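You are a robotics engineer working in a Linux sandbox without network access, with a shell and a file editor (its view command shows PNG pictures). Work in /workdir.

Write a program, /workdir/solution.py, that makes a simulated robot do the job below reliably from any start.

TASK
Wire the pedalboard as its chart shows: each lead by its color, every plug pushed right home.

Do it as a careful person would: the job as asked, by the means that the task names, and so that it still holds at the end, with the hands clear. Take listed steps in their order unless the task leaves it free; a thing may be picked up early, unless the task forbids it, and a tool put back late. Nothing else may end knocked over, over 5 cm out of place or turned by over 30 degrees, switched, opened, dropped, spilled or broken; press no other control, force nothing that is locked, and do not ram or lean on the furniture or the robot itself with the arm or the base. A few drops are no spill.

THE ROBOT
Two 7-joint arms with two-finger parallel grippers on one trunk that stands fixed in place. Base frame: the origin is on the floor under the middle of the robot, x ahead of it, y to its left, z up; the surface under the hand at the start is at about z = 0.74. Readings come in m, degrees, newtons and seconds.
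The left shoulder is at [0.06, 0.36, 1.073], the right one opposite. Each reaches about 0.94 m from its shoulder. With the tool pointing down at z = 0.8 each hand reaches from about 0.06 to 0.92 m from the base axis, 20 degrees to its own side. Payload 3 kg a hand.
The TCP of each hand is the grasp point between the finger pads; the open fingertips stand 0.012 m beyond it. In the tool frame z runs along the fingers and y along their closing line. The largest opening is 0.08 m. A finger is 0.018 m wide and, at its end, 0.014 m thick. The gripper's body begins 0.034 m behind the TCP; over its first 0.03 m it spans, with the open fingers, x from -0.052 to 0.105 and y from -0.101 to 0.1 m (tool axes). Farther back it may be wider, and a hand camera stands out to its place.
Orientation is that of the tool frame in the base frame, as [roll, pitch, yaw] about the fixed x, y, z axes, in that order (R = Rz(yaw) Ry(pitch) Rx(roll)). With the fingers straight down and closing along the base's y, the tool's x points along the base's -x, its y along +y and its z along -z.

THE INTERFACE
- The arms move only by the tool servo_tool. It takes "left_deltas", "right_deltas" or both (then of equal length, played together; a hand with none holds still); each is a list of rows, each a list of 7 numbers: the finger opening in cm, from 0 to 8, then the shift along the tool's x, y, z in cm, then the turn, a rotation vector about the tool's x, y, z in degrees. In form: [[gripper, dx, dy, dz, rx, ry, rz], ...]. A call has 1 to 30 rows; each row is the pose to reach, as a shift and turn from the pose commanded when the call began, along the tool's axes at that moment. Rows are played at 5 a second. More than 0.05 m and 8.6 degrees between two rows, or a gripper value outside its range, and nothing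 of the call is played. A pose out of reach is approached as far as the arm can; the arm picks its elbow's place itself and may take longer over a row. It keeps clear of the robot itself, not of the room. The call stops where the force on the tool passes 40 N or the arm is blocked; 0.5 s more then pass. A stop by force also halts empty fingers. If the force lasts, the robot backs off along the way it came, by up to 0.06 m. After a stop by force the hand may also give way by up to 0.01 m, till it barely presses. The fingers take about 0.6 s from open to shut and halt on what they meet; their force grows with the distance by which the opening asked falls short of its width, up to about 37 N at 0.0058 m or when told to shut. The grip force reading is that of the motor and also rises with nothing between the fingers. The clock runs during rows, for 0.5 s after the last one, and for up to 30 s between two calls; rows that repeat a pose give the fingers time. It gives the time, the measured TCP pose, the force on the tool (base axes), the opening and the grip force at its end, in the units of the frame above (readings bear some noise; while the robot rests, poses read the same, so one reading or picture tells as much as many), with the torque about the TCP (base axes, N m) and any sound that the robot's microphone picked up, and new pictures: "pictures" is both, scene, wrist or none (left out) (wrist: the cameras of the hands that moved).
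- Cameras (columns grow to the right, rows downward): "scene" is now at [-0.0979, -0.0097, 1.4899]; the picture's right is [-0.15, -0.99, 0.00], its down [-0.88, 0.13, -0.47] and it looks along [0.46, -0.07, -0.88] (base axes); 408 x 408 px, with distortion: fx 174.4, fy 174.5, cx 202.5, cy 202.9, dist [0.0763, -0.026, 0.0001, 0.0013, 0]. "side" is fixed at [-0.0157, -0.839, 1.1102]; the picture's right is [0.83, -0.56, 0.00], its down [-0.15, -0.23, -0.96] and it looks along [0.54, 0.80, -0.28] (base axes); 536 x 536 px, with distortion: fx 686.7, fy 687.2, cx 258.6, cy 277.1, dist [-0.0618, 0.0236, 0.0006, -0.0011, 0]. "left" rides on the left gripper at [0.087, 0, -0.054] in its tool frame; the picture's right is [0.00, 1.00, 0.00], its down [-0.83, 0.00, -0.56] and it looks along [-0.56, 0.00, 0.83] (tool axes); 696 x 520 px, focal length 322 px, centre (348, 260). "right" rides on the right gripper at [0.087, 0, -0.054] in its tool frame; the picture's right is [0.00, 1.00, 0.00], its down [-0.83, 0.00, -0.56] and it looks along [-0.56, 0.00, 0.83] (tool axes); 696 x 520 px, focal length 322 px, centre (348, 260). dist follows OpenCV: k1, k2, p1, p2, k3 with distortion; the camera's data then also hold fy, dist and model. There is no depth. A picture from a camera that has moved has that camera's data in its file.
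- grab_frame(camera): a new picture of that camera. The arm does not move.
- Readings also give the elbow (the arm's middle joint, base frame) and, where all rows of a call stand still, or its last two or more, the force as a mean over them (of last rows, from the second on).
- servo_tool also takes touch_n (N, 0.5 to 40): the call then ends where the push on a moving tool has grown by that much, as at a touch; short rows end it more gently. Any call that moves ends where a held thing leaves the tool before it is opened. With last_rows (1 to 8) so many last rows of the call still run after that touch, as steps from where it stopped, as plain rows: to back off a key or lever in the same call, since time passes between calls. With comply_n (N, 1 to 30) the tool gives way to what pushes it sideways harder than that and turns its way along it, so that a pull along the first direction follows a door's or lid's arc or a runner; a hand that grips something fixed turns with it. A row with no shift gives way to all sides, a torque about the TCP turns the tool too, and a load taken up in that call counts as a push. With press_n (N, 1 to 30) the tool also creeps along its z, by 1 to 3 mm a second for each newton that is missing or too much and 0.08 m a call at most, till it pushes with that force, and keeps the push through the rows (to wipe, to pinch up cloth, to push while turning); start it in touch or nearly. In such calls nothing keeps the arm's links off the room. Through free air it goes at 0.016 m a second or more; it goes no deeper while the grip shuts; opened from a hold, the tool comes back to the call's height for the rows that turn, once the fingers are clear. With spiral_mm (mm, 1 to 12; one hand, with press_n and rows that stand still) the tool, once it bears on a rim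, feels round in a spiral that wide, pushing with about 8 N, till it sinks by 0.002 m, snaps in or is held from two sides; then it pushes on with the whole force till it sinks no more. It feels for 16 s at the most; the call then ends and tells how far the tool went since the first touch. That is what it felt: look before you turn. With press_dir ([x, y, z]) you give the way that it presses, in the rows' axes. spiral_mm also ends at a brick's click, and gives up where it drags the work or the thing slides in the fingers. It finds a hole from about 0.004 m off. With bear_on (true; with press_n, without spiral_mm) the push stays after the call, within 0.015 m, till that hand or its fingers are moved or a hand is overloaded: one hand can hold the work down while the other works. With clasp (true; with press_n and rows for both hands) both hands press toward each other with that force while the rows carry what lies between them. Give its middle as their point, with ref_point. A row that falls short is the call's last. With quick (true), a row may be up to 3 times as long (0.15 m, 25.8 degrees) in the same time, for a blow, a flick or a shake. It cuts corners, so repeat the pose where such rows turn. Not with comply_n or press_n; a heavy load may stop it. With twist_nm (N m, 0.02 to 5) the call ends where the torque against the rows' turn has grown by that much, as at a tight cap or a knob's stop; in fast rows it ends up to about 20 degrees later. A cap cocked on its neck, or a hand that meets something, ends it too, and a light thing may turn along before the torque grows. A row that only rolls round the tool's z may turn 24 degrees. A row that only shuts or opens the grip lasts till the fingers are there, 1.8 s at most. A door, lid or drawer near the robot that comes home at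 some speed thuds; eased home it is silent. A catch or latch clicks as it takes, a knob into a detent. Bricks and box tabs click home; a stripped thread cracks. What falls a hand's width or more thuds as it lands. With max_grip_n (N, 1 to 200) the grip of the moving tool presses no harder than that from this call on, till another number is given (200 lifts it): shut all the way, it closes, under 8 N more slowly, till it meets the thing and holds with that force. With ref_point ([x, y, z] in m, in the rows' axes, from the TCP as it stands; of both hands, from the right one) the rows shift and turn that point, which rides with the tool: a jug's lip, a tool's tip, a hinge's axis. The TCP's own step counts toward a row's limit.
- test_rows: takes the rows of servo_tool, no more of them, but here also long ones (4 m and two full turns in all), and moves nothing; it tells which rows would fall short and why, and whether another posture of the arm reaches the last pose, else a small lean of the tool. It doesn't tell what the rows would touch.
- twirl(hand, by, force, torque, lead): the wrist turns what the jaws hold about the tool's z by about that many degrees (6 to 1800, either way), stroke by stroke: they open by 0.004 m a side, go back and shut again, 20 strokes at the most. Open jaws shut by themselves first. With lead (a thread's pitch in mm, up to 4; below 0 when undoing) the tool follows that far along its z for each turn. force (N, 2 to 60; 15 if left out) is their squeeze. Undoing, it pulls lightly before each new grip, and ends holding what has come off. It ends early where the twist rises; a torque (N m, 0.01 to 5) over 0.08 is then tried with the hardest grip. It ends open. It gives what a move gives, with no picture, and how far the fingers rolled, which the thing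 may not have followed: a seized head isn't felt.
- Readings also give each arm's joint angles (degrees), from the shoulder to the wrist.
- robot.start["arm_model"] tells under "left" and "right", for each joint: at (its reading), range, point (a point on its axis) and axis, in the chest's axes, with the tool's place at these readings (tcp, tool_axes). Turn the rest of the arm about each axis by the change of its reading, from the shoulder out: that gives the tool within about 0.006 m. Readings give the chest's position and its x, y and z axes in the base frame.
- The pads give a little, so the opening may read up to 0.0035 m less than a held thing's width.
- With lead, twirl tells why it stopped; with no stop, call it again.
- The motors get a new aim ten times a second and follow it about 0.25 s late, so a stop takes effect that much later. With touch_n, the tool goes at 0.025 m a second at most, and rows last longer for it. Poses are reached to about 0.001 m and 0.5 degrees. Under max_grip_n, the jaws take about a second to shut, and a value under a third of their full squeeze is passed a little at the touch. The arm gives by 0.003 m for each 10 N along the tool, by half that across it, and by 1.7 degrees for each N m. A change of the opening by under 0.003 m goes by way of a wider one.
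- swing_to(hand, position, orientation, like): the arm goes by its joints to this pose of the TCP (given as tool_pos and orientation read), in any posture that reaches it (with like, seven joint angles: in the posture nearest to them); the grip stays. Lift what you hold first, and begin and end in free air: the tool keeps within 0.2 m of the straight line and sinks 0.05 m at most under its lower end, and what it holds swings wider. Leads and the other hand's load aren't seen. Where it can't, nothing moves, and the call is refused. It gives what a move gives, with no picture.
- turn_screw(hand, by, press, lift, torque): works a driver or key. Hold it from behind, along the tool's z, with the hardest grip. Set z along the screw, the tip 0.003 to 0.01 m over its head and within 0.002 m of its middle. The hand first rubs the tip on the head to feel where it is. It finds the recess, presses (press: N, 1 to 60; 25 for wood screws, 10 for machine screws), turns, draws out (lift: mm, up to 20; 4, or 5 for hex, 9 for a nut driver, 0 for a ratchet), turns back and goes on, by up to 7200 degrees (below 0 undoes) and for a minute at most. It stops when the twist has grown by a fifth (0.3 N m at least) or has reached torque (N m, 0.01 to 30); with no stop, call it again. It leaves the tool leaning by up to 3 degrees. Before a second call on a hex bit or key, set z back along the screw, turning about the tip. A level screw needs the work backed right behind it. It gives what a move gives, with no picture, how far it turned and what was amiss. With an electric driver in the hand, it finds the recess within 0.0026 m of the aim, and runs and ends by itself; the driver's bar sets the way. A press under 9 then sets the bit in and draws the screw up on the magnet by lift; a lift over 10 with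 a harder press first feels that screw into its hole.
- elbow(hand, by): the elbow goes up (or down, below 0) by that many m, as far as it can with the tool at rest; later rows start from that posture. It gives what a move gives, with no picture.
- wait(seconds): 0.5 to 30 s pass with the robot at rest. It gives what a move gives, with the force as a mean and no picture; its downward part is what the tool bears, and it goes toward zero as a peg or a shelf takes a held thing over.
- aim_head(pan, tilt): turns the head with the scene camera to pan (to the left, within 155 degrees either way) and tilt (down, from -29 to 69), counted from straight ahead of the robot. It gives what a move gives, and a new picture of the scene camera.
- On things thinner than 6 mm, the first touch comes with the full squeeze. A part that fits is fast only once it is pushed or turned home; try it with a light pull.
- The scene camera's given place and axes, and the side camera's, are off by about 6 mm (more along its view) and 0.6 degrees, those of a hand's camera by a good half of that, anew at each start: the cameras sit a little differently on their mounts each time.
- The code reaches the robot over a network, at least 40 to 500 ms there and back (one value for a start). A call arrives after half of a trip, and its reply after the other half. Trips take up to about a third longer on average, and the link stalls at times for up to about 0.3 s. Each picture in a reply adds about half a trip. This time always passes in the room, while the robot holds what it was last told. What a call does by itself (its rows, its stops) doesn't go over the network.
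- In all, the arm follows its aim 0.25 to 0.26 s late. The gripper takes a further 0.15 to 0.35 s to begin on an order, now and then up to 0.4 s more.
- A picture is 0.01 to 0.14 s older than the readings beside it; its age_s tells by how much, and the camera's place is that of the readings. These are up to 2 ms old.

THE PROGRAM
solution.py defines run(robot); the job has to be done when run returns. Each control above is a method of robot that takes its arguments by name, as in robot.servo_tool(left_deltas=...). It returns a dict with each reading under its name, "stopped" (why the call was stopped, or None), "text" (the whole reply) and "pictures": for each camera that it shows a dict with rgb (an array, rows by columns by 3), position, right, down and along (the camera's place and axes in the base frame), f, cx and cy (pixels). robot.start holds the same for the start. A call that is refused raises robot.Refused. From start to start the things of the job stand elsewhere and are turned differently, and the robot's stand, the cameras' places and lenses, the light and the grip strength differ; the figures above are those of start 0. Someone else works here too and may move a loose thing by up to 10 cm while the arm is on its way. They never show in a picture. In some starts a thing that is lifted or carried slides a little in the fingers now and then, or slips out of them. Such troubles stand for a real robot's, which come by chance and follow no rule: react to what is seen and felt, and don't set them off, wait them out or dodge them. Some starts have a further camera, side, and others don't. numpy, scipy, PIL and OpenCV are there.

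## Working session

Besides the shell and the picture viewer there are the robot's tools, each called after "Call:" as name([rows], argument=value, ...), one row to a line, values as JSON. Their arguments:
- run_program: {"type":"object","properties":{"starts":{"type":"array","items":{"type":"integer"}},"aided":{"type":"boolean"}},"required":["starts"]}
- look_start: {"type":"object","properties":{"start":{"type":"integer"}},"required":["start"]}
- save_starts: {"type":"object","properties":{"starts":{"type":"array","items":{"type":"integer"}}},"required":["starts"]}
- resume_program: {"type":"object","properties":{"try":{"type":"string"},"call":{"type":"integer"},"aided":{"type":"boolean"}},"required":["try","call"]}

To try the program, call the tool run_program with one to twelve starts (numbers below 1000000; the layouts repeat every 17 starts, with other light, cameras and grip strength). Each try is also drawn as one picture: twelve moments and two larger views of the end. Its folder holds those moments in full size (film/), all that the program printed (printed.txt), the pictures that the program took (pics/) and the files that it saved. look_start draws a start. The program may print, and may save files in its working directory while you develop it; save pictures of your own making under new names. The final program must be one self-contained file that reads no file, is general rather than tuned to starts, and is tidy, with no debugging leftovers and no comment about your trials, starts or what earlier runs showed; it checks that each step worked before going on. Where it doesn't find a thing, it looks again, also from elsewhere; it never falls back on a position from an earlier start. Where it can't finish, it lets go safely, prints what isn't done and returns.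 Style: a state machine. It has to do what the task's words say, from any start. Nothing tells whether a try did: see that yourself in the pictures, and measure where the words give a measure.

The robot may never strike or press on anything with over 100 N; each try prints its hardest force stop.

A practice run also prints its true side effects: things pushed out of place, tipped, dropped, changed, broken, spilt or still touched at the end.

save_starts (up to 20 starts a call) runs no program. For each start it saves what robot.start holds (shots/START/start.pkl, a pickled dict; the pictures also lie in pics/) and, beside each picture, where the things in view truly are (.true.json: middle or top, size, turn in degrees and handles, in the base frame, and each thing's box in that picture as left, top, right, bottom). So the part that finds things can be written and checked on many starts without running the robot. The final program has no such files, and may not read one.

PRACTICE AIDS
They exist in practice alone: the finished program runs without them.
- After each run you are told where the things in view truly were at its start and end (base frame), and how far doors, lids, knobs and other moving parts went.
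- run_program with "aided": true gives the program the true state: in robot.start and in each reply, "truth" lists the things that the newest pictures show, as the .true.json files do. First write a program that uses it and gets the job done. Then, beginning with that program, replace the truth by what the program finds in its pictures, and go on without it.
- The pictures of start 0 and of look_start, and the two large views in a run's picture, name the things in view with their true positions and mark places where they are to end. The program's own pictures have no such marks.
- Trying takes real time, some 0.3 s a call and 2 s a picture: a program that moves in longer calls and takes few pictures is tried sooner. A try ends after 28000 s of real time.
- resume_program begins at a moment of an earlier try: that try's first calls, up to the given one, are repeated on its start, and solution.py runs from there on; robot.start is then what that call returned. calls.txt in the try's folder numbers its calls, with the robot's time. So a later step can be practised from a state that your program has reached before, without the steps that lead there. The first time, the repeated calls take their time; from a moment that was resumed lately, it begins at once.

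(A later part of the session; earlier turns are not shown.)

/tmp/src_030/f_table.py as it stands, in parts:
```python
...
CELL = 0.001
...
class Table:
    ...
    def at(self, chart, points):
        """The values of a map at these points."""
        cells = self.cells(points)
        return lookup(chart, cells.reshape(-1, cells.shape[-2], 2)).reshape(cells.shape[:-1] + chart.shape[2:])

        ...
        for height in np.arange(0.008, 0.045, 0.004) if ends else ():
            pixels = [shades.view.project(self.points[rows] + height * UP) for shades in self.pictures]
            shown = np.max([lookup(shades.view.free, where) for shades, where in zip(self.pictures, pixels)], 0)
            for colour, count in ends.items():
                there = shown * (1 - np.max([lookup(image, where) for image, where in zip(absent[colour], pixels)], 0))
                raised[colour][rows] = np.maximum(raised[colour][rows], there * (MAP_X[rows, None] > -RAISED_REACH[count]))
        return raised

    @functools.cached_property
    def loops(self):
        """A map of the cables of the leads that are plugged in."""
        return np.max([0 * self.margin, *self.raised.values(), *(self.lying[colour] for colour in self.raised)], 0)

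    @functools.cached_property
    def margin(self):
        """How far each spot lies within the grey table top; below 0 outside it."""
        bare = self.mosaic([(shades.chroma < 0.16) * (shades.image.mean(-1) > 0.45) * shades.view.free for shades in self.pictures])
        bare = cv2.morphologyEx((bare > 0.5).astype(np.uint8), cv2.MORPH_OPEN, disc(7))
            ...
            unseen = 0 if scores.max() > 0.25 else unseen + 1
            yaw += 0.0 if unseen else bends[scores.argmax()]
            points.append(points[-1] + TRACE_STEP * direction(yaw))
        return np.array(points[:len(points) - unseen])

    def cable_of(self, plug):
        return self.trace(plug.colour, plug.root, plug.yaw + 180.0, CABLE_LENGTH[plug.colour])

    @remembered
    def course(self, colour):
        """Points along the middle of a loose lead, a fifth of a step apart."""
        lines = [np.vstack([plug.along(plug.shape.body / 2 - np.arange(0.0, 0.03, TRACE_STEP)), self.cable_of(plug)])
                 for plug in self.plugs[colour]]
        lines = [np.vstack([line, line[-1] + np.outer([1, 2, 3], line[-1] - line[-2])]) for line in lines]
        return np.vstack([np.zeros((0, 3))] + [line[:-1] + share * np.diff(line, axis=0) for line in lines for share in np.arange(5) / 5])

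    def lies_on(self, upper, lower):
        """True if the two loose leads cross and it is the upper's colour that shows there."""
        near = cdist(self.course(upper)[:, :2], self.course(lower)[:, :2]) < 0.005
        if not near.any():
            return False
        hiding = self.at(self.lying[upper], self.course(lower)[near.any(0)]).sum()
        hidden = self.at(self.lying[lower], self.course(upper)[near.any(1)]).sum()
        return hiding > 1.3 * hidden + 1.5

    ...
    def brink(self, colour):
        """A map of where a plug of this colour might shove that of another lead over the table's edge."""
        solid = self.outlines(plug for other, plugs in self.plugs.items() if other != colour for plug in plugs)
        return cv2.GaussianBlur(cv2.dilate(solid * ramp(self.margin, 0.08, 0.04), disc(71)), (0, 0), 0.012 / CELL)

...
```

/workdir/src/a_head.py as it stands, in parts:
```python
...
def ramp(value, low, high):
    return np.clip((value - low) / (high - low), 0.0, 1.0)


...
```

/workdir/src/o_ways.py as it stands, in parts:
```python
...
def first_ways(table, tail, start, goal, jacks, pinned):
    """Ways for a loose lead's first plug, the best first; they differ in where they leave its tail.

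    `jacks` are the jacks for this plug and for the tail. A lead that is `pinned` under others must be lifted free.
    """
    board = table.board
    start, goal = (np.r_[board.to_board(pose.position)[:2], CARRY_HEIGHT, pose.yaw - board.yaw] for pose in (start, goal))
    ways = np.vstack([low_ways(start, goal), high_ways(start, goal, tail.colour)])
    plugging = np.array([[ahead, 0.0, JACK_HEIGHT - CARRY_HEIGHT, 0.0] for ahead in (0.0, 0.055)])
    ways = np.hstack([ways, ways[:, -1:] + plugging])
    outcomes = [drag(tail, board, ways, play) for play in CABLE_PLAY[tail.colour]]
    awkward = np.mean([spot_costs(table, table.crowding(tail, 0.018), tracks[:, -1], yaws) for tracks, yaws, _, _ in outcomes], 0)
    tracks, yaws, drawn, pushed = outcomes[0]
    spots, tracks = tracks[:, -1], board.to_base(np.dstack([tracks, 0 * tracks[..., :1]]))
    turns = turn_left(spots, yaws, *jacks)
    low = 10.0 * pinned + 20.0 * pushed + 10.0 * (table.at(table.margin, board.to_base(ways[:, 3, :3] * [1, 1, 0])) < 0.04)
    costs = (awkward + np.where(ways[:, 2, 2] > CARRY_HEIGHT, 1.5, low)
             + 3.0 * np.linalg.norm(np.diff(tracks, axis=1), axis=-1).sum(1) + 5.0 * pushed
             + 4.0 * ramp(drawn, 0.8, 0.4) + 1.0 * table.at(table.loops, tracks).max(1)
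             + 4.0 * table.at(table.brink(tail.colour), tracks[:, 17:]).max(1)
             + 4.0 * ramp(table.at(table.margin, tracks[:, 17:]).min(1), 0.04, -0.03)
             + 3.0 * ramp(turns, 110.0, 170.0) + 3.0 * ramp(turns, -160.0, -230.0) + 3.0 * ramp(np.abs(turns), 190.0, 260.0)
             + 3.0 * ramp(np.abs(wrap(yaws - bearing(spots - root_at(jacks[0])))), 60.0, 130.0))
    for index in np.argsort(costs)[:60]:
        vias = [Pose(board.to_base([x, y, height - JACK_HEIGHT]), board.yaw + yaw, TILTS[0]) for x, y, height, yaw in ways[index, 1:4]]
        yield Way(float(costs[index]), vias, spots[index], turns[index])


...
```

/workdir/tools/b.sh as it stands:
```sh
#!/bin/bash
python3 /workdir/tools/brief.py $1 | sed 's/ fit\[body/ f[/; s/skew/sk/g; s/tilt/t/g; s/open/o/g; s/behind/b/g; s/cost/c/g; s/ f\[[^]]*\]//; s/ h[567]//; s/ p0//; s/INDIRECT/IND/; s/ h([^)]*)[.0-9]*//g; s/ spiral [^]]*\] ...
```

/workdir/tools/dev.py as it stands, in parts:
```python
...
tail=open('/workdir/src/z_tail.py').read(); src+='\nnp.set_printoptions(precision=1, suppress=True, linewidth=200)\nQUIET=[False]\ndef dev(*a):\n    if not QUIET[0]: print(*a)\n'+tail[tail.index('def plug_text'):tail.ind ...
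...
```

```bash
cd /workdir && cat src/q_job.py
```

```text
# ---------------------------------------------------------------- the job

MOST_SURVEYS = 50
NOTHING_HELD = 0.0005
SURE_HOLD, FAIR_HOLD = 0.8, 0.5
AIM_HIGH = 0.0007
INSIDE = 0.0032
MOST_PRESSES = 3
MOST_TRIES = 4
MOST_FRESH_STARTS = 3
MOST_TROUBLES = 6

# Poses over the board: x, y (for the left hand), z, yaw and tilt.
CALIBRATION_VIEWS = ((-0.07, 0.12, 0.14, 0, 24), (-0.06, 0.10, 0.06, -40, 6), (-0.06, 0.06, 0.06, 40, 6),
                     (-0.04, 0.10, 0.06, 0, -14), (-0.06, 0.10, 0.045, 0, 4))
CHART_VIEWS = ((-0.02, 0.0, 0.33, 0, 28), (0.02, 0.03, 0.27, 0, 38), (-0.02, 0.06, 0.22, 0, 44))
LOOKOUTS = ((-0.085, 0.18, 0.2, 0, -22), (-0.06, 0.14, 0.26, 0, -12), (-0.13, 0.25, 0.16, 0, -26))


class Job:
    """The state machine. Each state is a method that returns the next one, or None at the end."""

    def __init__(self, robot):
        self.arms = Arms(robot)
        self.board = None
        self.jack_z = {}
        self.wiring = {}
        self.plugged = {}
        self.unheard = set()
        self.seen_home = set()
        self.presses = collections.Counter()
        self.tries = collections.Counter()
        self.fresh_starts = collections.Counter()
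        self.begun = None
        self.planner = None
        self.errand = None
        self.history = History()
        self.idle = 0
        self.visits = collections.Counter()

    def run(self):
        state = self.find_board
        while state:
            self.visits[state.__name__] += 1
            dev("== %s t=%.0f" % (state.__name__, self.arms.reading["time"]))  #DEV
            try:
                state = state()
            except (self.arms.robot.Refused, ValueError, IndexError) as trouble:
                dev("   !! TROUBLE", __import__("traceback").format_exc())  #DEV
                print("The step '%s' could not be carried out: %s" % (state.__name__, trouble))
                state = self.report if state == self.finish else self.recover

    # ------------------------------------------------------------ getting about

    def over_board(self, hand, x, y, z, yaw, tilt):
        return Pose(self.board.to_base([x, y * SIDE[hand], z]), self.board.yaw + yaw * SIDE[hand], tilt)

    def travel(self, hand, goal):
        """Rises straight up, if need be, and goes through free air to the goal."""
        aim = self.arms.aim[hand]
        if np.abs(aim.values - goal.values).max() < 0.004:
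            return True
        if aim.position[2] < TRAVEL_Z - 0.005:
            self.arms.move(hand, aim.at_height(TRAVEL_Z), touch_n=10.0)
        return self.arms.swing(hand, goal)

    def park(self, hand):
        return self.travel(hand, Pose(np.array([0.40, 0.70 * SIDE[hand], 1.04]), 0.0))

    def look_with_both(self, goals):
        """Takes the hands to their goals, the one first that is farther on the other's side, and gives their views."""
        arms = self.arms
        for hand in sorted(HANDS, key=lambda hand: arms.aim[hand].position[1] * SIDE[hand]):
            self.travel(hand, goals[hand])
        arms.opening = {hand: WIDEST for hand in HANDS}
        arms.move_both({hand: [arms.aim[hand]] for hand in HANDS}, look=True)
        return [arms.view(hand) for hand in HANDS]

    def shades(self, view):
        return Shades(view, self.board, dict(self.plugged))

    # ------------------------------------------------------------ the board and its chart

    def find_board(self):
        attempt = self.visits["find_board"] - 1
        if attempt >= 6:
            return self.finish
        x, z = ((0.45, 1.04), (0.38, 1.1), (0.52, 1.0))[attempt % 3]
        views = self.look_with_both({hand: Pose(np.array([x, 0.02 + 0.19 * SIDE[hand], z]), 0.0, 8.0) for hand in HANDS})
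        for view in views if not self.wiring else ():
            set_white(view)
        rough = locate_pedals(views)
        if rough is None:
            return self.find_board
        self.board, _ = max((match_row(view, rough) for view in views), key=lambda match: match[1])
        return self.survey if self.wiring else self.calibrate

    def calibrate(self):
        """Finds how each hand's camera sits on its mount, and the board's exact pose, from the empty jacks."""
        arms = self.arms
        for hand in HANDS:
            self.park(OTHER[hand])
            views = []
            for place in CALIBRATION_VIEWS:
                arms.move(hand, self.over_board(hand, *place), look=True)
                views.append(arms.view(hand))
            for reach in (0.012, 0.003):
                sightings = [(view, spot_jacks(view, self.board, reach)) for view in views]
                if sum(len(found) for _, found in sightings) < 12:
                    return self.find_board
                self.board, miss = adjust(sightings, self.board, arms.cameras[hand])
            dev(hand, "%.2f" % miss, sum(len(found) for _, found in sightings), self.board.origin * 1000, self.board.yaw, arms.cameras[hand].error[:3] * 1000)  #DEV
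            if miss > 0.8:
                return self.find_board
            self.jack_z[hand] = self.board.origin[2]
        return self.study_chart

    def study_chart(self):
        for hand, place in itertools.product(HANDS[::-1], CHART_VIEWS):
            self.park(OTHER[hand])
            self.travel(hand, self.over_board(hand, *place))
            self.arms.move(hand, look=True)
            self.wiring = read_chart(self.arms.view(hand)) or {}
            if self.wiring:
                return self.survey
        return self.finish

    def follow_board(self, views, *reaches):
        """Corrects the board's pose by the empty jacks in these views, sought within each reach in turn. False if none shows."""
        def spotted(view):
            return next(filter(None, (spot_jacks(view, self.board, reach, self.plugged) for reach in reaches)), [])

        sightings = [(view, spotted(view)) for view in views]
        if not any(found for _, found in sightings):
            return False
        board, miss = adjust(sightings, self.board)
        dev("   jacks", [[i for i, _ in found] for _, found in sightings], "%.2f" % miss, (board.origin - self.board.origin) * 1000, "%.2f" % (board.yaw - self.board.yaw))  #DEV
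        if miss < 1.5:
            self.board = Board(*board.origin[:2], self.board.origin[2], board.yaw)
        return miss < 1.5

    # ------------------------------------------------------------ choosing the next errand

    def survey(self):
        """Looks the table over from both sides and checks what is plugged in."""
        if self.idle > 2 * len(LOOKOUTS):
            return self.finish
        views = self.look_with_both({hand: self.over_board(hand, *LOOKOUTS[self.idle % len(LOOKOUTS)]) for hand in HANDS})
        if not self.follow_board(views, 0.008, 0.02) and not self.idle:
            self.idle += len(LOOKOUTS)
            return self.find_board
        self.planner, self.errand = None, self.check_seats(views)
        if self.visits["survey"] > MOST_SURVEYS:
            return self.finish
        self.planner = Planner(Table([self.shades(view) for view in views]), self.wiring, self.arms.chains, self.history)
        self.errand = self.errand or self.fresh_start() or self.planner.next_errand(self.begun)
        if self.errand:
            self.idle, self.begun = 0, self.errand.plug.colour
            self.tries[self.begun] += 1
            self.history.detours += [] if self.errand.direct else [self.errand]
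            return self.approach
        self.idle += 1
        return self.finish if len(self.seen_home) == 2 * len(self.wiring) else self.survey

    def check_seats(self, views):
        """Notes which plugs are home. Gives an errand for one that stands out, seems gone or was not heard to snap in."""
        outs = {jack: stands_out(views, self.board, jack) for jack in self.plugged}
        dev("   seats", {jack: None if out is None else round(1000 * out, 1) for jack, out in outs.items()})  #DEV
        self.seen_home |= {jack for jack, out in outs.items() if is_home(jack, out)}
        bare = {jack for view in views for jack, _ in spot_jacks(view, self.board, 0.0025)}
        complete = len(self.plugged) == 2 * len(self.wiring)
        for jack, out in outs.items():
            proud = out is not None and not is_home(jack, out)
            missing = out is None and (jack in bare or complete and jack not in self.seen_home)
            if (proud or missing or jack in self.unheard) and self.presses[jack] < MOST_PRESSES * (2 if complete else 1):
                self.presses[jack] += 1
                self.seen_home.discard(jack)
                return self.seated_errand(jack, out, unplug=proud and self.presses[jack] % MOST_PRESSES == 2)
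        return None

    def fresh_start(self):
        """An errand to draw a lead out again and lift it free, if its second plug is hard to get at."""
        for jack, colour in self.plugged.items():
            if self.planner.open_jacks(colour) and self.fresh_starts[colour] < MOST_FRESH_STARTS:
                if self.tries[colour] >= MOST_TRIES or not self.planner.best_errand(colour, FAIR_COST):
                    self.fresh_starts[colour] += 1
                    return self.seated_errand(jack, 0.0, unplug=True)
        return None

    def seated_errand(self, jack, out, unplug):
        grasp = seated_grasp(self.board, self.plugged[jack], jack, out)
        hand = min(HANDS, key=lambda hand: self.arms.chains[hand].strain([grasp.pose], PUSHING_ELBOW))
        return Errand(hand, grasp, jack, True, unplug=unplug)

    def failed(self):
        self.history.failures.append(self.errand)
        return self.withdraw

    # ------------------------------------------------------------ picking a plug up

    def approach(self):
        hand, grasp = self.errand.hand, self.errand.grasp
        dev("  >>", hand, grasp.plug.colour, self.errand.jack, self.errand.direct, plug_text(self.board, grasp.plug), grasp_text(grasp))  #DEV
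        self.board = Board(*self.board.origin[:2], self.jack_z[hand], self.board.yaw)
        above = grasp.pose.at_height(TRAVEL_Z) if grasp.kind == "seated" else top_view(grasp)
        if not (self.park(OTHER[hand]) and self.travel(hand, above)):
            return self.failed
        return {"body": self.measure_plug, "seated": self.measure_seat}.get(grasp.kind, self.measure_cable)

    def hover(self, pose, **options):
        aim = self.arms.aim[self.errand.hand]
        return self.arms.move(self.errand.hand, pose.at_height(max(aim.position[2], HOVER_Z)), pose.at_height(HOVER_Z), **options)

    def measure_plug(self):
        """Finds the plug's pose from two close views, and the grasp that suits it."""
        arms, errand, planner = self.arms, self.errand, self.planner
        hand, plug = errand.hand, errand.plug
        arms.move(hand, look=True)
        top = self.shades(arms.view(hand))
        seen = {colour: top.plugs(colour) if known else [] for colour, known in planner.table.plugs.items()}
        near = [found for found in seen[plug.colour] if found.same_as(plug)]
        if not near:
            return self.failed
        found = max(near, key=lambda found: found.score)
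        if not self.hover(errand.grasp.pose.shifted(found.centre - plug.centre), look=True):
            return self.failed
        close = self.shades(arms.view(hand))
        plug = triangulate(replace(found, yaw=plug.yaw + wrap(found.yaw - plug.yaw)), [top, close])
        table = Table([top, close])
        table.plugs = {colour: merge_plugs([found for found in seen[colour] if found.score > 0.7] + known)
                       for colour, known in planner.table.plugs.items()}
        options = [grasp for grasp in planner.ranked(Grasps(plug, table).of_body())
                   if grasp.cost < errand.grasp.cost + 2.5 + 2.0 * planner.setbacks(plug.colour)
                   and abs(grasp.pose.yaw - errand.grasp.pose.yaw) < 45]
        grasp = next((grasp for grasp in options if arms.chains[hand].strain([grasp.pose]) < 1.1), None)
        dev("   fit", plug_text(self.board, plug), grasp and grasp_text(grasp))  #DEV
        if plug.score < 0.5 or not grasp:
            return self.failed
        errand.grasp = grasp
        return self.take

    def measure_cable(self):
        """Checks from above that the cable still lies where it is to be taken."""
        errand, grasp = self.errand, self.errand.grasp
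        self.arms.move(errand.hand, look=True)
        table = Table([self.shades(self.arms.view(errand.hand))])
        shifts = grid(*[np.arange(-0.006, 0.0061, 0.0005)] * 2, [0.0]).reshape(-1, 3)
        shares = table.at(cv2.GaussianBlur(table.lying[grasp.plug.colour], (0, 0), 1.5), grasp.point + shifts)
        best = (shares - 40 * np.linalg.norm(shifts, axis=1)).argmax()
        dev("   cable %.2f" % shares[best], shifts[best] * 1000)  #DEV
        if shares[best] < 0.3:
            return self.failed
        if grasp.kind == "cable":
            errand.grasp = replace(grasp, pose=grasp.pose.shifted(shifts[best]))
        return self.take

    def measure_seat(self):
        """Looks closely at a jack. Its plug may be gone, or, if it had been hidden, turn out to be home."""
        arms, errand = self.arms, self.errand
        arms.move(errand.hand, look=True)
        view = arms.view(errand.hand)
        out = stands_out([view], self.board, errand.jack)
        dev("   seat", out)  #DEV
        if out is None and errand.jack in dict(spot_jacks(view, self.board, 0.0025)):
            dev("   !! jack", errand.jack, "is empty")  #DEV
            del self.plugged[errand.jack]
            return self.survey
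        if is_home(errand.jack, out) and not errand.plug.score and errand.jack not in self.unheard:
            self.seen_home.add(errand.jack)
            return self.survey
        if out is not None:
            errand.grasp = seated_grasp(self.board, errand.plug.colour, errand.jack, out)
        return self.take

    def take(self):
        """Lowers the fingers round the lead and shuts them."""
        arms, errand = self.arms, self.errand
        hand, grasp, plug = errand.hand, errand.grasp, errand.plug
        self.seen_home.clear()
        arms.opening[hand] = grasp.opening
        if not (self.hover(grasp.pose) and arms.settle(hand, grasp.pose.shifted(0.022 * UP), 0.0007, step=0.01, touch_n=6.0)):
            return self.failed
        descent = [arms.aim[hand].shifted(-depth * UP) for depth in np.linspace(0.016, 0.022, 6)]
        arms.move(hand, *descent, step=0.003, rest=1, touch_n=4.0)
        dev("   down", bool(arms.reading["stopped"]), (arms.frame(hand)[0] - grasp.pose.position) * 1000, arms.force(hand))  #DEV
        too_high = arms.pose(hand).position[2] - grasp.pose.position[2]
        if too_high > 0.0065:
            return self.failed
        if grasp.kind == "rake":
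            return self.rake
        if too_high < -0.0003:
            arms.move(hand, arms.aim[hand].shifted(-too_high * UP))
        arms.shut(hand)
        errand.origin = arms.pose(hand)
        depth = (grasp.point - errand.origin.position) @ errand.origin.axes[:, 2]
< truncated lines 298-299 >
...hut %.1f" % (1000 * arms.width(hand)), errand.hold * [1000, 1000, 1000, 1], arms.force(hand))  #DEV
        if grasp.kind == "seated":
            if arms.width(hand) < NOTHING_HELD:
                dev("   !! jack", errand.jack, "feels empty")  #DEV
                del self.plugged[errand.jack]
            if not self.holds_body():
                return self.release
            return self.unplug if errand.unplug else self.push_home
        if grasp.kind == "body" and NOTHING_HELD < arms.width(hand) < 0.0075:
            errand.hold[0] = plug.shape.body / 2 + plug.shape.cone
        elif not (self.holds_body() if grasp.kind == "body" else NOTHING_HELD < arms.width(hand) < 0.005):
            return self.put_back
        return self.lift if self.holds_body() else self.check_cable

    def check_cable(self):
        """Raises a pinched cable a little, to see that it is the right one."""
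        arms, hand = self.arms, self.errand.hand
        raised = arms.move(hand, arms.aim[hand].shifted(0.02 * UP), step=0.005, touch_n=4.0, look=True)
        return self.lift if raised and pinched_colour(arms.view(hand)) == self.errand.plug.colour else self.put_back

    def holds_body(self):
        return abs(self.arms.width(self.errand.hand) - (2 * self.errand.plug.shape.radius - 0.0011)) < 0.0015

    def rake(self):
        """Draws a lead that lies too near the board away from it."""
        arms, hand = self.arms, self.errand.hand
        arms.move(hand, arms.aim[hand].shifted(-0.07 * self.board.axes[:, 0]), step=0.01, touch_n=8.0)
        arms.move(hand, arms.aim[hand].shifted(0.012 * self.board.axes[:, 0] + 0.004 * UP), step=0.01, touch_n=8.0)
        return self.failed if arms.reading["stopped"] else self.withdraw

    def held_plug(self, pose):
        """Where the plug in the fingers is when the tool has this pose."""
        centre, axis = (pose.axes @ vector for vector in hold_frame(self.errand.hold))
        return replace(self.errand.plug, centre=pose.position + centre, yaw=bearing(axis), pitch=np.degrees(np.arcsin(axis[2])))

    def lift(self):
        """Draws the pin out from under the board, if it is there, lifts the plug and looks at how it is held."""
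        arms, errand = self.arms, self.errand
        hand = errand.hand
        x, y, _ = self.board.to_board(self.held_plug(arms.aim[hand]).tip)
        overhang = 0.052 if any(abs(y - JACK_Y[jack]) < 0.016 for jack in self.plugged) else 0.016
        if self.holds_body() and x > -overhang:
            arms.move(hand, arms.aim[hand].shifted(0.001 * UP - (x + overhang) * self.board.axes[:, 0]), step=0.005, touch_n=6.0)
            errand.origin = arms.pose(hand)
        first = self.planner.other_jack(errand.plug.colour, errand.jack)
        slack = 0.015 * (first in self.plugged and not self.holds_body()) * unit(self.board.jack(first) - arms.aim[hand].position)
        lifted = arms.move(hand, arms.aim[hand].shifted(slack).at_height(CARRY_Z), step=0.01, touch_n=6.0, look=True)
        view = arms.view(hand)
        dev("   lifted", lifted, "%.1f over %.2f" % (1000 * arms.width(hand), over_pads(view, errand.plug.colour)), arms.force(hand))  #DEV
        if arms.width(hand) < NOTHING_HELD:
            return self.failed
        if not lifted or over_pads(view, errand.plug.colour) > 0.25:
            return self.put_back
        if not self.holds_body():
            return self.lay_down
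        agreed, tangled = self.note_hold(view, SURE_HOLD)
        if tangled:
            return self.put_back
        fit = self.fit_to_insert() if agreed >= SURE_HOLD else agreed >= 0.9 * FAIR_HOLD
        return self.carry if errand.direct and fit else self.lay_down

    def note_hold(self, view, least_agreement):
        """Measures how the plug sits in the fingers, and notes it if the picture agrees so well.

        Gives how well it does, and whether another cable has come along.
        """
        colour = self.errand.plug.colour
        hold, agreed = measure_hold(view, colour, self.errand.hold)
        dev("   hold", hold * [1000, 1000, 1000, 1], "%.2f" % agreed)  #DEV
        if draped(view, colour, hold): dev("   !! draped")  #DEV
        if agreed >= least_agreement:
            self.errand.hold = hold
        return agreed, draped(view, colour, hold)

    def fit_to_insert(self):
        """True if the plug can be pushed home as it is held."""
        errand, shape = self.errand, self.errand.plug.shape
        room = clearance(self.board, set(self.plugged) - {errand.jack}, self.before_jack(-shape.pin), self.arms.width(errand.hand))
        strain = self.arms.chains[errand.hand].strain([self.before_jack(0.0), self.before_jack(-shape.pin - 0.005)], PUSHING_ELBOW)
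        return length_on_pads(shape, errand.hold) > 0.007 and -30.0 < errand.hold[3] < 8.0 and room > 0.0008 and strain < 1.1

    # ------------------------------------------------------------ putting it down again

    def convey(self, goal, to_jack=False):
        """Carries the plug to above the goal. False if it snags or slips out."""
        arms, hand = self.arms, self.errand.hand
        start = arms.aim[hand].at_height(CARRY_Z)
        way = self.planner.way(self.errand, start, goal.at_height(CARRY_Z), to_jack)
        arrived = arms.move(hand, start, *way, step=0.02, swing=7.0, touch_n=8.0)
        dev("   conveyed", arrived, "%.1f" % (1000 * arms.width(hand)), arms.force(hand))  #DEV
        return arrived and arms.width(hand) > NOTHING_HELD

    def lay_down(self):
        """Lays the plug on a spot from which it is easier to take."""
        place = self.planner.resting_place(self.errand, self.arms.aim[self.errand.hand])
        if place is None or not self.convey(place):
            return self.put_back
        self.set_down(place)
        return self.withdraw

    def put_back(self):
        arms, errand = self.arms, self.errand
        self.tries[errand.plug.colour] += 1
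        if arms.width(errand.hand) > NOTHING_HELD and arms.aim[errand.hand].position[2] > errand.origin.position[2] + 0.003:
            arms.move(errand.hand, errand.origin.at_height(arms.aim[errand.hand].position[2]), step=0.02, swing=7.0, touch_n=8.0)
            self.set_down(arms.aim[errand.hand].at_height(errand.origin.position[2]))
        else:
            arms.move(errand.hand, opening=errand.grasp.opening, rest=3)
        return self.failed

    def set_down(self, place):
        arms, hand = self.arms, self.errand.hand
        arms.move(hand, place.shifted(0.001 * UP), step=0.005, touch_n=3.0)
        arms.move(hand, opening=arms.width(hand) + 0.012, rest=3)

    def withdraw(self):
        """Raises the empty hand, and sheds any cable that hangs on a finger."""
        arms, hand = self.arms, self.errand.hand
        for twist, aside in ((0.0, 0.0), (50.0, 0.0), (-50.0, 0.04), (-50.0, -0.08), (50.0, 0.04), (0.0, 0.0)):
            if arms.aim[hand].position[2] > TRAVEL_Z - 0.005 and arms.width(hand) > 0.07:
                break
            risen = arms.move(hand, arms.aim[hand].at_height(TRAVEL_Z), step=0.01, touch_n=4.0, look=True)
            over = over_pads(arms.view(hand))
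            dev("   risen", risen, "over %.2f" % over)  #DEV
            if risen and over < (0.25 if arms.width(hand) < 0.04 else 0.55):
                break
            slack = arms.aim[hand].shifted(-0.035 * UP if risen else -0.012 * UP)
            high = clearance(self.board, self.plugged, slack, WIDEST) > 0.003
            arms.move(hand, slack, opening=WIDEST if high else arms.opening[hand] + 0.003, step=0.01, touch_n=4.0, rest=3)
            shed = replace(slack, yaw=slack.yaw + twist).shifted(aside * slack.axes[:, 1])
            if arms.chains[hand].strain([shed]) < 1.0 and clearance(self.board, self.plugged, shed, arms.opening[hand]) > 0.003:
                arms.move(hand, shed, step=0.01, touch_n=4.0)
        return self.survey

    # ------------------------------------------------------------ plugging it in

    def before_jack(self, gap):
        """The tool's pose that has the pin in line with its jack, its tip this far before the pedal."""
        target = self.board.to_base([-gap, JACK_Y[self.errand.jack], AIM_HIGH])
        pose = Pose(target, self.board.yaw, -self.errand.hold[3])
        return pose.shifted(target - self.held_plug(pose).tip)

    def depth(self):
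        return self.board.to_board(self.held_plug(self.arms.pose(self.errand.hand)).tip)[0]

    def carry(self):
        goal = self.before_jack(LINE_UP_GAP)
        return self.line_up if self.convey(goal, True) or self.errand.unplug and self.convey(goal) else self.put_back

    def line_up(self):
        """Brings the pin before its jack and measures both once more."""
        arms, hand = self.arms, self.errand.hand
        arrived = arms.move(hand, self.before_jack(LINE_UP_GAP), step=0.01, touch_n=8.0, look=True)
        view = arms.view(hand)
        if arms.width(hand) < NOTHING_HELD:
            return self.failed
        self.follow_board([view], 0.004)
        if not (arrived and self.holds_body() and self.errand.misses < 3):
            return self.give_up_jack
        agreed, tangled = self.note_hold(view, FAIR_HOLD)
        return self.enter if agreed >= FAIR_HOLD and not tangled and self.fit_to_insert() else self.give_up_jack

    def give_up_jack(self):
        """Backs away from the jack; with a loose lead so far that its tail has slack, in case it has caught."""
        arms, errand = self.arms, self.errand
        self.history.failures.append(errand)
        errand.adrift = errand.plug.colour not in self.plugged.values()
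        above = arms.aim[errand.hand].at_height(CARRY_Z)
        goals = [above.shifted(-back * self.board.axes[:, 0]) for back in (0.07, 0.035) if errand.adrift]
        goal = next((goal for goal in goals if arms.chains[errand.hand].strain([goal]) < 1.0), above)
        arms.move(errand.hand, goal, step=0.01, touch_n=8.0)
        return self.lay_down

    def push(self, depth, force, step):
        arms, hand = self.arms, self.errand.hand
        arms.move(hand, arms.aim[hand].shifted((depth - self.depth()) * self.board.axes[:, 0]), step=step, rest=2, touch_n=force)
        dev("   push", force, (self.board.to_board(self.held_plug(arms.pose(hand)).tip) - [0, JACK_Y[self.errand.jack], 0]) * 1000, arms.force(hand) @ self.board.axes, arms.heard, bool(arms.reading["stopped"]))  #DEV

    def enter(self):
        """Puts the pin into the jack, feeling round for it if it meets the rim."""
        arms, errand = self.arms, self.errand
        hand, normal = errand.hand, self.board.axes[:, 0]
        if arms.settle(hand, self.before_jack(0.005), 0.0003, step=0.01, touch_n=6.0):
            self.push(max(0.006, errand.plug.shape.pin - 0.011), 8.0, 0.002)
            if arms.reading["stopped"] and self.depth() < 0.008 or self.depth() < INSIDE:
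                arms.move(hand, rest=3, press_n=8.0, spiral_mm=5, press_dir=(arms.aim[hand].axes.T @ normal).tolist())
                arms.aim[hand] = arms.pose(hand)
                dev("   spiral %.1f" % (1000 * self.depth()), arms.force(hand) @ self.board.axes, arms.heard)  #DEV
            if self.depth() > INSIDE:
                return self.push_home
        errand.misses += 1
        arms.move(hand, arms.aim[hand].shifted(-(self.depth() + 0.012) * normal), step=0.005)
        return self.line_up

    def push_home(self):
        """Pushes till the plug snaps in or goes no farther, or the tool leaves its line."""
        arms, errand = self.arms, self.errand
        home, snapped, start = errand.plug.shape.pin + SINKS_IN, "snap" in arms.heard, arms.pose(errand.hand)
        for beyond in (0.0045, 0.001, 0.001, 0.001):
            self.push(max(home, self.depth() + 0.002) + beyond, 30.0, 0.0015)
            snapped = snapped or "snap" in arms.heard
            aside = np.linalg.norm((arms.pose(errand.hand).position - start.position) @ self.board.axes[:, 1:])
            if snapped or np.linalg.norm(arms.force(errand.hand)) > 24.0 or self.depth() > home + 0.0015 or aside > 0.006:
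                break
        if errand.jack not in self.plugged:
            self.plugged[errand.jack], self.tries[errand.plug.colour] = errand.plug.colour, 0
            self.history.forgive(errand.plug.colour)
        self.unheard.discard(errand.jack)
        if errand.grasp.kind != "seated" and not snapped:
            self.unheard.add(errand.jack)
        arms.relax(errand.hand)
        return self.release

    def unplug(self):
        """Draws a plug out of its jack, so that its lead, or whatever is caught behind it, can come free."""
        arms, errand = self.arms, self.errand
        hand, normal = errand.hand, self.board.axes[:, 0]
        arms.move(hand, arms.aim[hand].shifted(-(self.depth() + LINE_UP_GAP) * normal), step=0.004, touch_n=22.0)
        if self.depth() > 0.0 or not self.holds_body():
            arms.relax(hand)
            return self.release
        del self.plugged[errand.jack]
        errand.origin = arms.aim[hand].shifted(-0.03 * normal - (JACK_HEIGHT - errand.plug.shape.radius) * UP)
        if errand.plug.colour not in self.plugged.values():
            return self.carry
        return self.line_up if self.presses[errand.jack] <= MOST_PRESSES else self.give_up_jack

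    def release(self):
        self.arms.move(self.errand.hand, opening=2 * self.errand.plug.shape.radius + 0.004, rest=3)
        return self.withdraw

    # ------------------------------------------------------------ the end

    def recover(self):
        """Follows a step that could not be carried out: puts down what is held and looks anew."""
        self.idle += 1
        if self.visits["recover"] > MOST_TROUBLES or not self.wiring:
            return self.finish
        if not self.errand:
            return self.survey
        if self.arms.opening[self.errand.hand] > 0.0 or self.errand.origin is None:
            return self.failed
        return self.release if -0.01 < self.depth() < 0.04 else self.put_back

    def finish(self):
        """Lets go and takes the hands away."""
        for hand in HANDS:
            if self.arms.opening[hand] == 0.0:
                self.arms.move(hand, opening=self.arms.width(hand) + 0.005, rest=3)
            self.park(hand)
        return self.report

    def report(self):
        if not self.wiring:
            print("Not done: nothing is wired, since the board or its chart could not be made out.")
        elif len(self.seen_home) == 2 * len(self.wiring):
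            print("The pedalboard is wired as its chart shows.")
        for colour, jacks in self.wiring.items():
            for jack in sorted(set(jacks) - self.seen_home):
                fault = "was not seen to be right home in" if jack in self.plugged else "is not in"
                print("Not done: the %s lead's plug %s the jack %s." % (colour, fault, JACKS[jack][0]))
        return None


def run(robot):
    Job(robot).run()
```

```bash
cd /workdir && cat /tmp/tails.py; cat /tmp/feat.py; cat /tmp/feat2.py; tools/b.sh 031_start117 170 | tail -60
```

```text
import re,glob,sys,pickle,numpy as np
num=r'(-?[\d.]+)'
rows=[]
for d in sorted(glob.glob('/workdir/runs/02[4-8]_*')+glob.glob('/workdir/runs/03*_*')):
    try: L=open(d+'/log.txt').read().splitlines()
    except: continue
    cur=None;t=0
    for i,l in enumerate(L):
        m=re.match(r'== \w+ t=(\d+)',l)
        if m: t=int(m[1])
        m=re.match(r'  >> (\w+) (\w+) (\d+) (\w+) \(d(-?\d+) y(-?\d+) h\d+ yaw(-?\d+)',l)
        if m: cur=m.groups(); t0=t
        m=re.match(r'   via \[(.*?)\] tail \[(.*?)\] (-?\d+) c([\d.]+) low \[(.*?)\] (-?\d+)',l)
        if m and cur[1] in ('orange','green','blue'):
            via=np.array(m[1].split(),float); tail=np.array(m[2].split(),float); low=np.array(m[5].split(),float)
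            ok=False; act=None
            for k in range(i+1,len(L)):
                if L[k].startswith('== push_home'): ok=True
                if L[k].startswith('  >>'): break
                a=re.match(r'   %s \d+ \(d(-?\d+) y(-?\d+) h\d+ yaw(-?\d+) p-?\d+ s([\d.]+)\) [\d.]+ (.*)'%cur[1],L[k])
                if a and ok: act=a.groups(); break
            if act: rows.append(dict(run=d.split('/')[-1],t=t0,colour=cur[1],jack=int(cur[2]),start=np.array(cur[4:7],float),via=via,low=np.r_[low,float(m[6])],tail=np.r_[tail,float(m[3])],act=np.array([-float(act[0]),float(act[1]),float(act[2])]),score=float(act[3]),cost=(re.findall(r'cost([\d.]+)',act[4]) or ['none'])[0],c=float(m[4])))
pickle.dump(rows,open('/tmp/tails.pkl','wb'))
for r in rows:
    if r['via'][2]>100 and r['colour']==sys.argv[1]: print(r['run'][1:3],r['run'][9:],'j%d'%r['jack'],'low',r['low'].astype(int),'pred',r['tail'].astype(int),'act',r['act'].astype(int),'c',r['c'],r['cost'])
import collections
print(collections.Counter((r['colour'],r['via'][2]>100) for r in rows))
import sys; sys.path.insert(0,'/workdir/tools')
from plan import *
rows=[r for r in pickle.load(open('/tmp/tails.pkl','rb')) if r['via'][2]>100]
part=int(sys.argv[1]); out=[]
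runs=sorted({r['run'] for r in rows})[part::2]
for run in runs:
    cams,V=run_views(run); S=[v for v in V if v.tag=='survey']
    for r in [r for r in rows if r['run']==run]:
        t=min(S,key=lambda v:abs(v.time-r['t'])).time; views=[v for v in S if v.time==t]; ex=views[0].extra; board=Board(*ex['board'])
        pl={j:c for j,c in ex['plugged'].items()}
        table=Table([Shades(v,board,pl) for v in views])
        if r['colour'] in table.raised: del table.raised[r['colour']]
        out.append(dict(r,loops=(table.loops>0.5).astype(np.uint8)[::1],board=(*board.origin,board.yaw)))
pickle.dump([dict(o,loops=np.packbits(o['loops'])) for o in out],open('/tmp/feat%d.pkl'%part,'wb'))
import sys; sys.path.insert(0,'/workdir/tools')
from plan import *
R=pickle.load(open('/tmp/feat0.pkl','rb'))+pickle.load(open('/tmp/feat1.pkl','rb'))
res=[]
for r in R:
    loops=np.unpackbits(r['loops'])[:len(MAP_X)*len(MAP_Y)].reshape(len(MAP_X),len(MAP_Y))
    board=Board(0,0,0,0); c=r['colour']; sh=LEAD_SHAPE[c]
    high=np.r_[r['via']/1000,r['low'][2]]; low=np.r_[r['low'][:2]/1000,CARRY_HEIGHT,r['low'][2]]
    goal=np.r_[-0.078,JACK_Y[r['jack']],CARRY_HEIGHT,0]
    ways=np.array([[high,high,high,low,goal,goal+[0,0,-0.049,0],goal+[0.055,0,-0.049,0]]])
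    tracks,*_=drag(Plug(c,np.r_[high[:2],0],0.),board,ways,CABLE_PLAY[c][0])
    cells=(tracks[0,17:,::-1]-[MAP_Y[0],MAP_X[0]])/CELL
    dist=cv2.distanceTransform(1-cv2.morphologyEx(loops,cv2.MORPH_OPEN,np.ones((2,2))),cv2.DIST_L2,3)
    d=lookup(dist,cells[None])[0]
    err=np.linalg.norm(r['act'][:2]-r['tail'][:2])
    res.append((c,min(d.min(),99),d[7:].min(),err,r['cost'],r['run'],r['low'].astype(int)))
for c in ('orange','green','blue'):
    print(c,' '.join('%.0f/%.0f:e%.0f,c%s'%(x[1],min(x[2],99),x[3],x[4]) for x in sorted((x for x in res if x[0]==c),key=lambda x:x[1])))
##### 031_start117
 69: L green 11 (d64 y260 yaw86 s0.97) [sk64 z14 c2.6] shut 12.1 LAY_DOWN place [-130. -210.] -70.0 4.0
 146: L green 11 (d130 y-225 yaw-77 s0.99) [sk0 z14 c0.0] shut 12.3 P31/16*
 225: R green 10 (d133 y-52 yaw76 s1.00) [sk0 z14 c0.3] shut 12.1 P31/16*
 293: R purple 5 IND (d28 y96 yaw83 s1.00) [rake sk0 t24 o0 b39 z16 c4.5] cable 0.69 [-1. 0. 0.] RAKE
 334: L purple 5 (d108 y-245 yaw-102 s0.99) [sk-12 z14 c0.8] shut 9.9 P9/21*
 436: L purple 9 (d177 y-208 yaw-89 s1.00) [sk-24 z17 c6.3] shut 9.3 P10/19*
 507: L red 6 (d103 y281 yaw77 s1.00) [sk0 t14 o25 b2 z15 c0.9] shut 9.9 P9/24*
 634: L red 12 (d122 y-230 yaw-49 s1.00) [sk0 z14 c0.0] shut 9.7 sp snap P9/17
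 712: L blue 8 (d126 y-133 yaw-86 s1.00) [sk-24 z17 c5.2] shut 12.3 conveyed False 12.3 [4.7 -1.7 -4.] PUT_BACK FAILED
 seats{6: 1.8} 775: R blue 4 (d130 y-133 yaw-56 s1.00) [sk-12 z14 c1.4] shut 12.2 conveyed False 12.2 [5.1 -1.6 -4.2] PUT_BACK FAILED
 seats{6: 2.3, 12: 2.3} 840: R red 6 (d14 y-0 h46 yaw0 s1.00) [seated sk0 z50 c0.0] shut 9.9 P10/17 P10/24
 seats{12: 2.5} 882: R red 12 (d14 y-225 h46 yaw0 s1.00) [seated sk0 z50 c0.0] shut 9.7 P11/14 P11/23
 923: R blue 4 (d166 y170 yaw58 s1.00) [sk0 z17 c1.5] shut 11.9 P30/16*
 1050: L blue 8 (d158 y-178 yaw-82 s1.00) [sk0 z17 c2.9] shut 12.1 P30/16*
 1122: L white 7 (d160 y-238 yaw-88 s0.99) [sk0 z14 c0.0] shut 9.6 sp snap P9/16
 1240: R white 3 (d126 y153 yaw55 s0.98) [sk0 z14 c0.4] shut 9.6 sp snap P9/15
 1316: L orange 1 (d192 y4 yaw-92 s1.00) [sk0 z14 c0.0] shut 12.2 P31/18*
 1419: L orange 1 (d15 y194 h46 yaw0 s1.00) [seated sk0 z50 c0.0] shut 12.2 P30/18*
 1505: L orange 1 (d15 y194 h46 yaw0 s1.00) [seated sk0 z50 c0.0] shut 11.9 P30/18*
 1595: L orange 1 (d15 y194 h46 yaw0 s1.00) [seated sk0 z50 c0.0] shut 11.9 P30/18*
 seats{6: 1.8} 1687: R orange 2 (d100 y38 yaw-59 s0.75) [sk-43 z17 c14.7] shut 12.0 lifted False 12.1 over 0.00 [3.7 5. -4.1] PUT_BACK FAILED
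 1743: L orange 2 (d90 y30 yaw-43 s0.81) [sk-24 z17 c8.7] fit (d92 y30 h8 yaw-47 p-5 s0.75) None FAILED
 1769: R orange 2 (d92 y32 yaw-52 s0.80) [sk-51 z17 c9.6] shut 12.5 lifted False 12.5 over 0.00 [3.2 8.2 -3.2] PUT_BACK FAILED
 seats{5: 1.8, 6: 1.8} 1824: L orange 2 (d88 y31 yaw-33 s0.91) [sk-51 z17 c9.6] shut 14.0 PUT_BACK FAILED
 seats{5: 2.0, 6: 1.8} 1868: R orange 2 (d83 y36 yaw-25 s0.95) [sk-12 z17 c8.2] shut 12.3 !! draped PUT_BACK FAILED
 1924: L orange 2 (d94 y38 yaw-29 s0.77) [sk-24 z17 c9.3] shut 12.3 lifted False 12.3 over 0.00 [3.3 3.5 -2.6] PUT_BACK FAILED
 seats{5: 2.3} 1982: R purple 5 (d14 y38 h46 yaw0 s1.00) [seated sk0 z50 c0.0] shut 9.8 P10/15 P10/23
 2022: R orange 2 (d97 y42 yaw-29 s0.87) [sk0 z17 c15.3] shut 12.2 !! draped PUT_BACK FAILED
 seats{5: 2.0} 2072: L orange 2 (d102 y40 yaw-35 s0.70) [sk-64 z17 c15.3] down True [0.9 0.3 9.] [1.9 0.3 1.] FAILED
 seats{5: 2.3, 6: 1.8} 2111: R purple 5 (d14 y38 h46 yaw0 s1.00) [seated sk0 z50 c0.0] shut 9.7 P9/20*
 end 2174
```

```bash
cd /workdir && cp -r src /tmp/src_031 && python3 - <<'E'
import re
p='src/f_table.py'; s=open(p).read()
s=s.replace('''    @functools.cached_property
    def margin(self):''','''    @remembered
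    def snares(self, colour):
        """A map of where a plug of this colour might catch in the other leads that are plugged in."""
        charts = [chart for other in self.raised if other != colour for chart in (self.raised[other], self.lying[other])]
        cables = cv2.morphologyEx((np.max([0 * self.margin, *charts], 0) > 0.5).astype(np.uint8), cv2.MORPH_OPEN, np.ones((2, 2)))
        return ramp(CELL * cv2.distanceTransform(1 - cables, cv2.DIST_L2, 3), 0.018, 0.006)

    @functools.cached_property
    def margin(self):''')
open(p,'w').write(s)
p='src/o_ways.py'; s=open(p).read()
s=s.replace('''             + 4.0 * table.at(table.brink(tail.colour), tracks[:, 17:]).max(1)
''','''             + 6.0 * table.at(table.snares(tail.colour), tracks[:, 17:]).max(1)
             + 4.0 * table.at(table.brink(tail.colour), tracks[:, 17:]).max(1)
''')
open(p,'w').write(s)
E
sed -n 1,110p src/a_head.py; cat tools/dev.py | head -40; cat build.sh
```

```text
"""Wire a pedalboard as its chart shows.

A state machine calibrates the hand cameras on the jacks, reads the chart, and then, plug by
plug, looks at the table, picks a plug up, measures how it sits in the fingers and pushes it
home. Lengths are in metres and angles in degrees.
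"""
import collections
import functools
import itertools
from dataclasses import dataclass, replace

import cv2
import numpy as np
from scipy import ndimage
from scipy.optimize import least_squares
from scipy.spatial.distance import cdist
from scipy.spatial.transform import Rotation

HANDS = ("left", "right")
UP = np.array([0.0, 0.0, 1.0])
TABLE_Z = 0.74


# ---------------------------------------------------------------- the things of the job

@dataclass(frozen=True)
class PlugShape:
    """A plug along its axis: a black cone at the cable, a coloured body, a metal pin.

    `play` is how far it may seem to stand out of its jack when it is home.
    """
    body: float
    radius: float
    pin: float
    pin_radius: float
    cable_radius: float
    rounding: float
    play: float
    cone: float = 0.0109
    cone_radius: float = 0.00403


AUDIO = PlugShape(0.034, 0.0067, 0.029, 0.0032, 0.00223, 0.00135, 0.0015)
DC = PlugShape(0.027, 0.00547, 0.009, 0.00275, 0.00162, 0.0007, 0.0022)
LEAD_SHAPE = {"orange": AUDIO, "blue": AUDIO, "green": AUDIO, "white": DC, "purple": DC, "red": DC}
CABLE_LENGTH = {"orange": 0.18, "blue": 0.31, "green": 0.18, "white": 0.30, "purple": 0.30, "red": 0.37}
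HUE = {"red": 0.0, "orange": 24.0, "yellow": 47.0, "green": 125.0, "blue": 218.0, "purple": 272.0}

# The board's frame has its origin at the middle jack, x into the pedals and y to the left.
JACKS = (("fuzz in", 0.256, AUDIO), ("fuzz out", 0.194, AUDIO),
         ("tremolo in", 0.149, AUDIO), ("tremolo DC", 0.118, DC), ("tremolo out", 0.087, AUDIO),
         ("9 V", 0.038, DC), ("12 V", 0.0, DC), ("18 V", -0.038, DC),
         ("chorus in", -0.087, AUDIO), ("chorus DC", -0.118, DC), ("chorus out", -0.149, AUDIO),
         ("delay in", -0.194, AUDIO), ("delay DC", -0.225, DC), ("delay out", -0.256, AUDIO))
JACK_Y = np.array([jack[1] for jack in JACKS])
JACK_HEIGHT = 0.046
SINKS_IN = 0.0018
PEDALS = (("red", 0.225), ("yellow", 0.118), ("blue", -0.118), ("green", -0.225))
PEDAL_TOP = 0.020
KNOB_TOP = 0.036


# ---------------------------------------------------------------- geometry

def turn(axis, angle):
    cos, sin = np.cos(np.radians(angle)), np.sin(np.radians(angle))
    return np.array({"x": [[1, 0, 0], [0, cos, -sin], [0, sin, cos]],
                     "y": [[cos, 0, sin], [0, 1, 0], [-sin, 0, cos]],
                     "z": [[cos, -sin, 0], [sin, cos, 0], [0, 0, 1]]}[axis])


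def tool_axes(yaw, tilt=0.0, roll=0.0):
    """Fingers down, the camera looking towards `yaw`; tilt swings the fingers forward."""
    return turn("z", yaw) @ turn("x", roll) @ turn("y", -tilt) @ np.diag([-1.0, 1.0, -1.0])


def direction(yaw, pitch=0.0):
    yaw, pitch = np.radians(yaw), np.radians(pitch)
    return np.array([np.cos(yaw) * np.cos(pitch), np.sin(yaw) * np.cos(pitch), np.sin(pitch)])


def level(yaws):
    return np.stack([np.cos(np.radians(yaws)), np.sin(np.radians(yaws))], -1)


def bearing(vectors):
    return np.degrees(np.arctan2(vectors[..., 1], vectors[..., 0]))


def wrap(angle):
    return (angle + 180.0) % 360.0 - 180.0


def unit(vector):
    return vector / np.linalg.norm(vector, axis=-1, keepdims=True)


def remembered(method):
    """Keeps a method's results for as long as its object lives."""
    @functools.wraps(method)
    def recall(self, *arguments):
        results, key = self.__dict__.setdefault("results", {}), (method.__name__, *arguments)
        if key not in results:
            results[key] = method(self, *arguments)
        return results[key]
    return recall


def grid(*ranges):
    """All combinations of the given values, in the last axis."""
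import sys,glob,pickle,json,time
import numpy as np
src=''.join(open(f).read() for f in sorted(glob.glob('/workdir/src/[a-y]_*.py')))
tail=open('/workdir/src/z_tail.py').read(); src+='\nnp.set_printoptions(precision=1, suppress=True, linewidth=200)\nQUIET=[False]\ndef dev(*a):\n    if not QUIET[0]: print(*a)\n'+tail[tail.index('def plug_text'):tail.index('_move_both = ')]
open('/tmp/sol_dev.py','w').write(src); sys.path.insert(0,'/tmp')
from sol_dev import *
def old_views(path):
    L=pickle.load(open(path,'rb')); cams={}; V=[]
    for c in L:
        h=c['hand']
        if h not in cams: cams[h]=Camera(c,*c['tcp'])
        v=View(cams[h],c['rgb'],*c['tcp'],c['width']); v.hand=h; V.append(v)
    return cams,V
def save(name,im):
    if im.dtype!=np.uint8: im=np.clip(im*160,0,255).astype(np.uint8)
    cv2.imwrite('/workdir/view/'+name+'.png',im[:,:,::-1] if im.ndim==3 else im)
def tile(ims,cols):
    H=max(i.shape[0] for i in ims);W=max(i.shape[1] for i in ims)
    ims=[np.pad(i,((0,H-i.shape[0]),(0,W-i.shape[1]),(0,0))) for i in ims]
    while len(ims)%cols: ims.append(ims[0]*0)
    return np.vstack([np.hstack(ims[i:i+cols]) for i in range(0,len(ims),cols)])
def run_views(run,final=True):
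    run=sorted(glob.glob(f'/workdir/runs/{run}*'),key=len)[0]
    L=pickle.load(open(run+'/views.pkl','rb')); files={}
    for f in glob.glob(run+'/pics/*.png'):
        if f.endswith(('left.png','right.png')):
            im=np.ascontiguousarray(cv2.imread(f)[:,:,::-1]); files[int(im.sum())]=(f,im)
    cams={};V=[]
    for c in L:
        h=c['hand']
        if h not in cams:
            k=Camera.__new__(Camera); k.f=322.4; k.centre=np.array([347.5,259.5]); k.given_place,k.given_axes=c['given']; k.white=c['white']; k.correct(c['error']); cams[h]=k
        if final: cams[h].white=c['white']; cams[h].correct(c['error'])
    for c in L:
        f,im=files[c['sum']]
        v=View(cams[c['hand']],im,c['tcp'],c['axes'],c['opening']); v.hand=c['hand']; v.tag=c['tag']; v.file=f; v.time=c['time']; v.extra=c.get('extra',{}); V.append(v)
    return cams,V
def draw_plug(im,v,p,col=(0,255,255),k=1):
    a,b=v.project(np.array([p.root,p.tip]))*k
    cv2.line(im,tuple(map(int,a)),tuple(map(int,b)),col,1); cv2.circle(im,tuple(map(int,b)),3,col,1)
#!/bin/bash
# build.sh [extra.py] : dev build with logging tail;  build.sh final : clean build (drops lines marked #DEV)
cd /workdir
if [ "$1" = final ]; then cat src/[a-y]_*.py | grep -v '#DEV$' > solution.py; else cat src/[a-y]_*.py src/z_tail.py $1 > solution.py; fi
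python3 -m py_compile solution.py && wc -l solution.py; date
```

```bash
cd /workdir && python3 tools/plan.py 031_start117:1316 031_start117:1419 2>&1 | tail -20; tools/b.sh 030_start122 120 | grep -n orange
```

```text
   order ['orange']
   orange 1 (d193 y3 h6 yaw-92 p0 s1.00) 4.8 [body skew0 tilt4 open27 behind2 z14 cost0.0]
   orange 2 (d193 y3 h6 yaw-92 p0 s1.00) 13.9 [body skew0 tilt4 open27 behind2 z14 cost0.0]
   orange 1 (d173 y236 h6 yaw83 p0 s1.00) 4.4 [body skew0 tilt4 open27 behind2 z14 cost0.0]
   orange 2 (d173 y236 h6 yaw83 p0 s1.00) 11.5 [body skew0 tilt4 open27 behind2 z14 cost0.0]
031_start117:1316 1.0 0.2 8.5 ('right', 'orange', 1, False, '(d173 y236 h6 yaw83 p0 s1.00)', '[cable skew0 tilt4 open18 behind43 z14 cost4.7]')
   place [-130.  240.] 70.0 0.5
   order ['orange']
   orange 2 (d131 y25 h6 yaw-78 p0 s0.97) 0.0 [body skew-12 tilt4 open32 behind2 z17 cost8.3]
031_start117:1419 1.0 0.2 0.3 ('right', 'orange', 2, np.True_, '(d131 y25 h6 yaw-78 p0 s0.97)', '[body skew-12 tilt4 open32 behind2 z17 cost8.3]')
12: 910: L orange 1 (d193 y9 yaw-100 s1.00) [sk0 z15 c1.4] shut 12.5 P31/15*
13: 1009: L orange 1 (d15 y194 h47 yaw0 s1.00) [seated sk0 z51 c0.0] shut 12.4 P30/18*
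14: 1093: L orange 1 (d15 y194 h47 yaw0 s1.00) [seated sk0 z51 c0.0] shut 12.3 P30/19*
15: 1179: L orange 1 (d15 y194 h47 yaw0 s1.00) [seated sk0 z51 c0.0] shut 12.8 P31/14*
16: 1265: R orange 2 (d92 y41 yaw-58 s0.74) [sk-34 z18 c9.6] fit (d91 y37 h11 yaw-47 p-13 s0.74) None FAILED
17: 1289: L orange 2 (d92 y42 yaw-56 s0.76) [sk-51 z17 c12.1] shut 13.2 lifted False 13.0 over 0.00 [0.9 3.8 -3.] PUT_BACK 
18: 1337: R orange 2 (d111 y37 yaw-43 s0.91) [sk-12 z18 c12.0] down True [0.8 0.3 1.8] [0.1 0.2 2.2] shut 12.3 P30/16*
```

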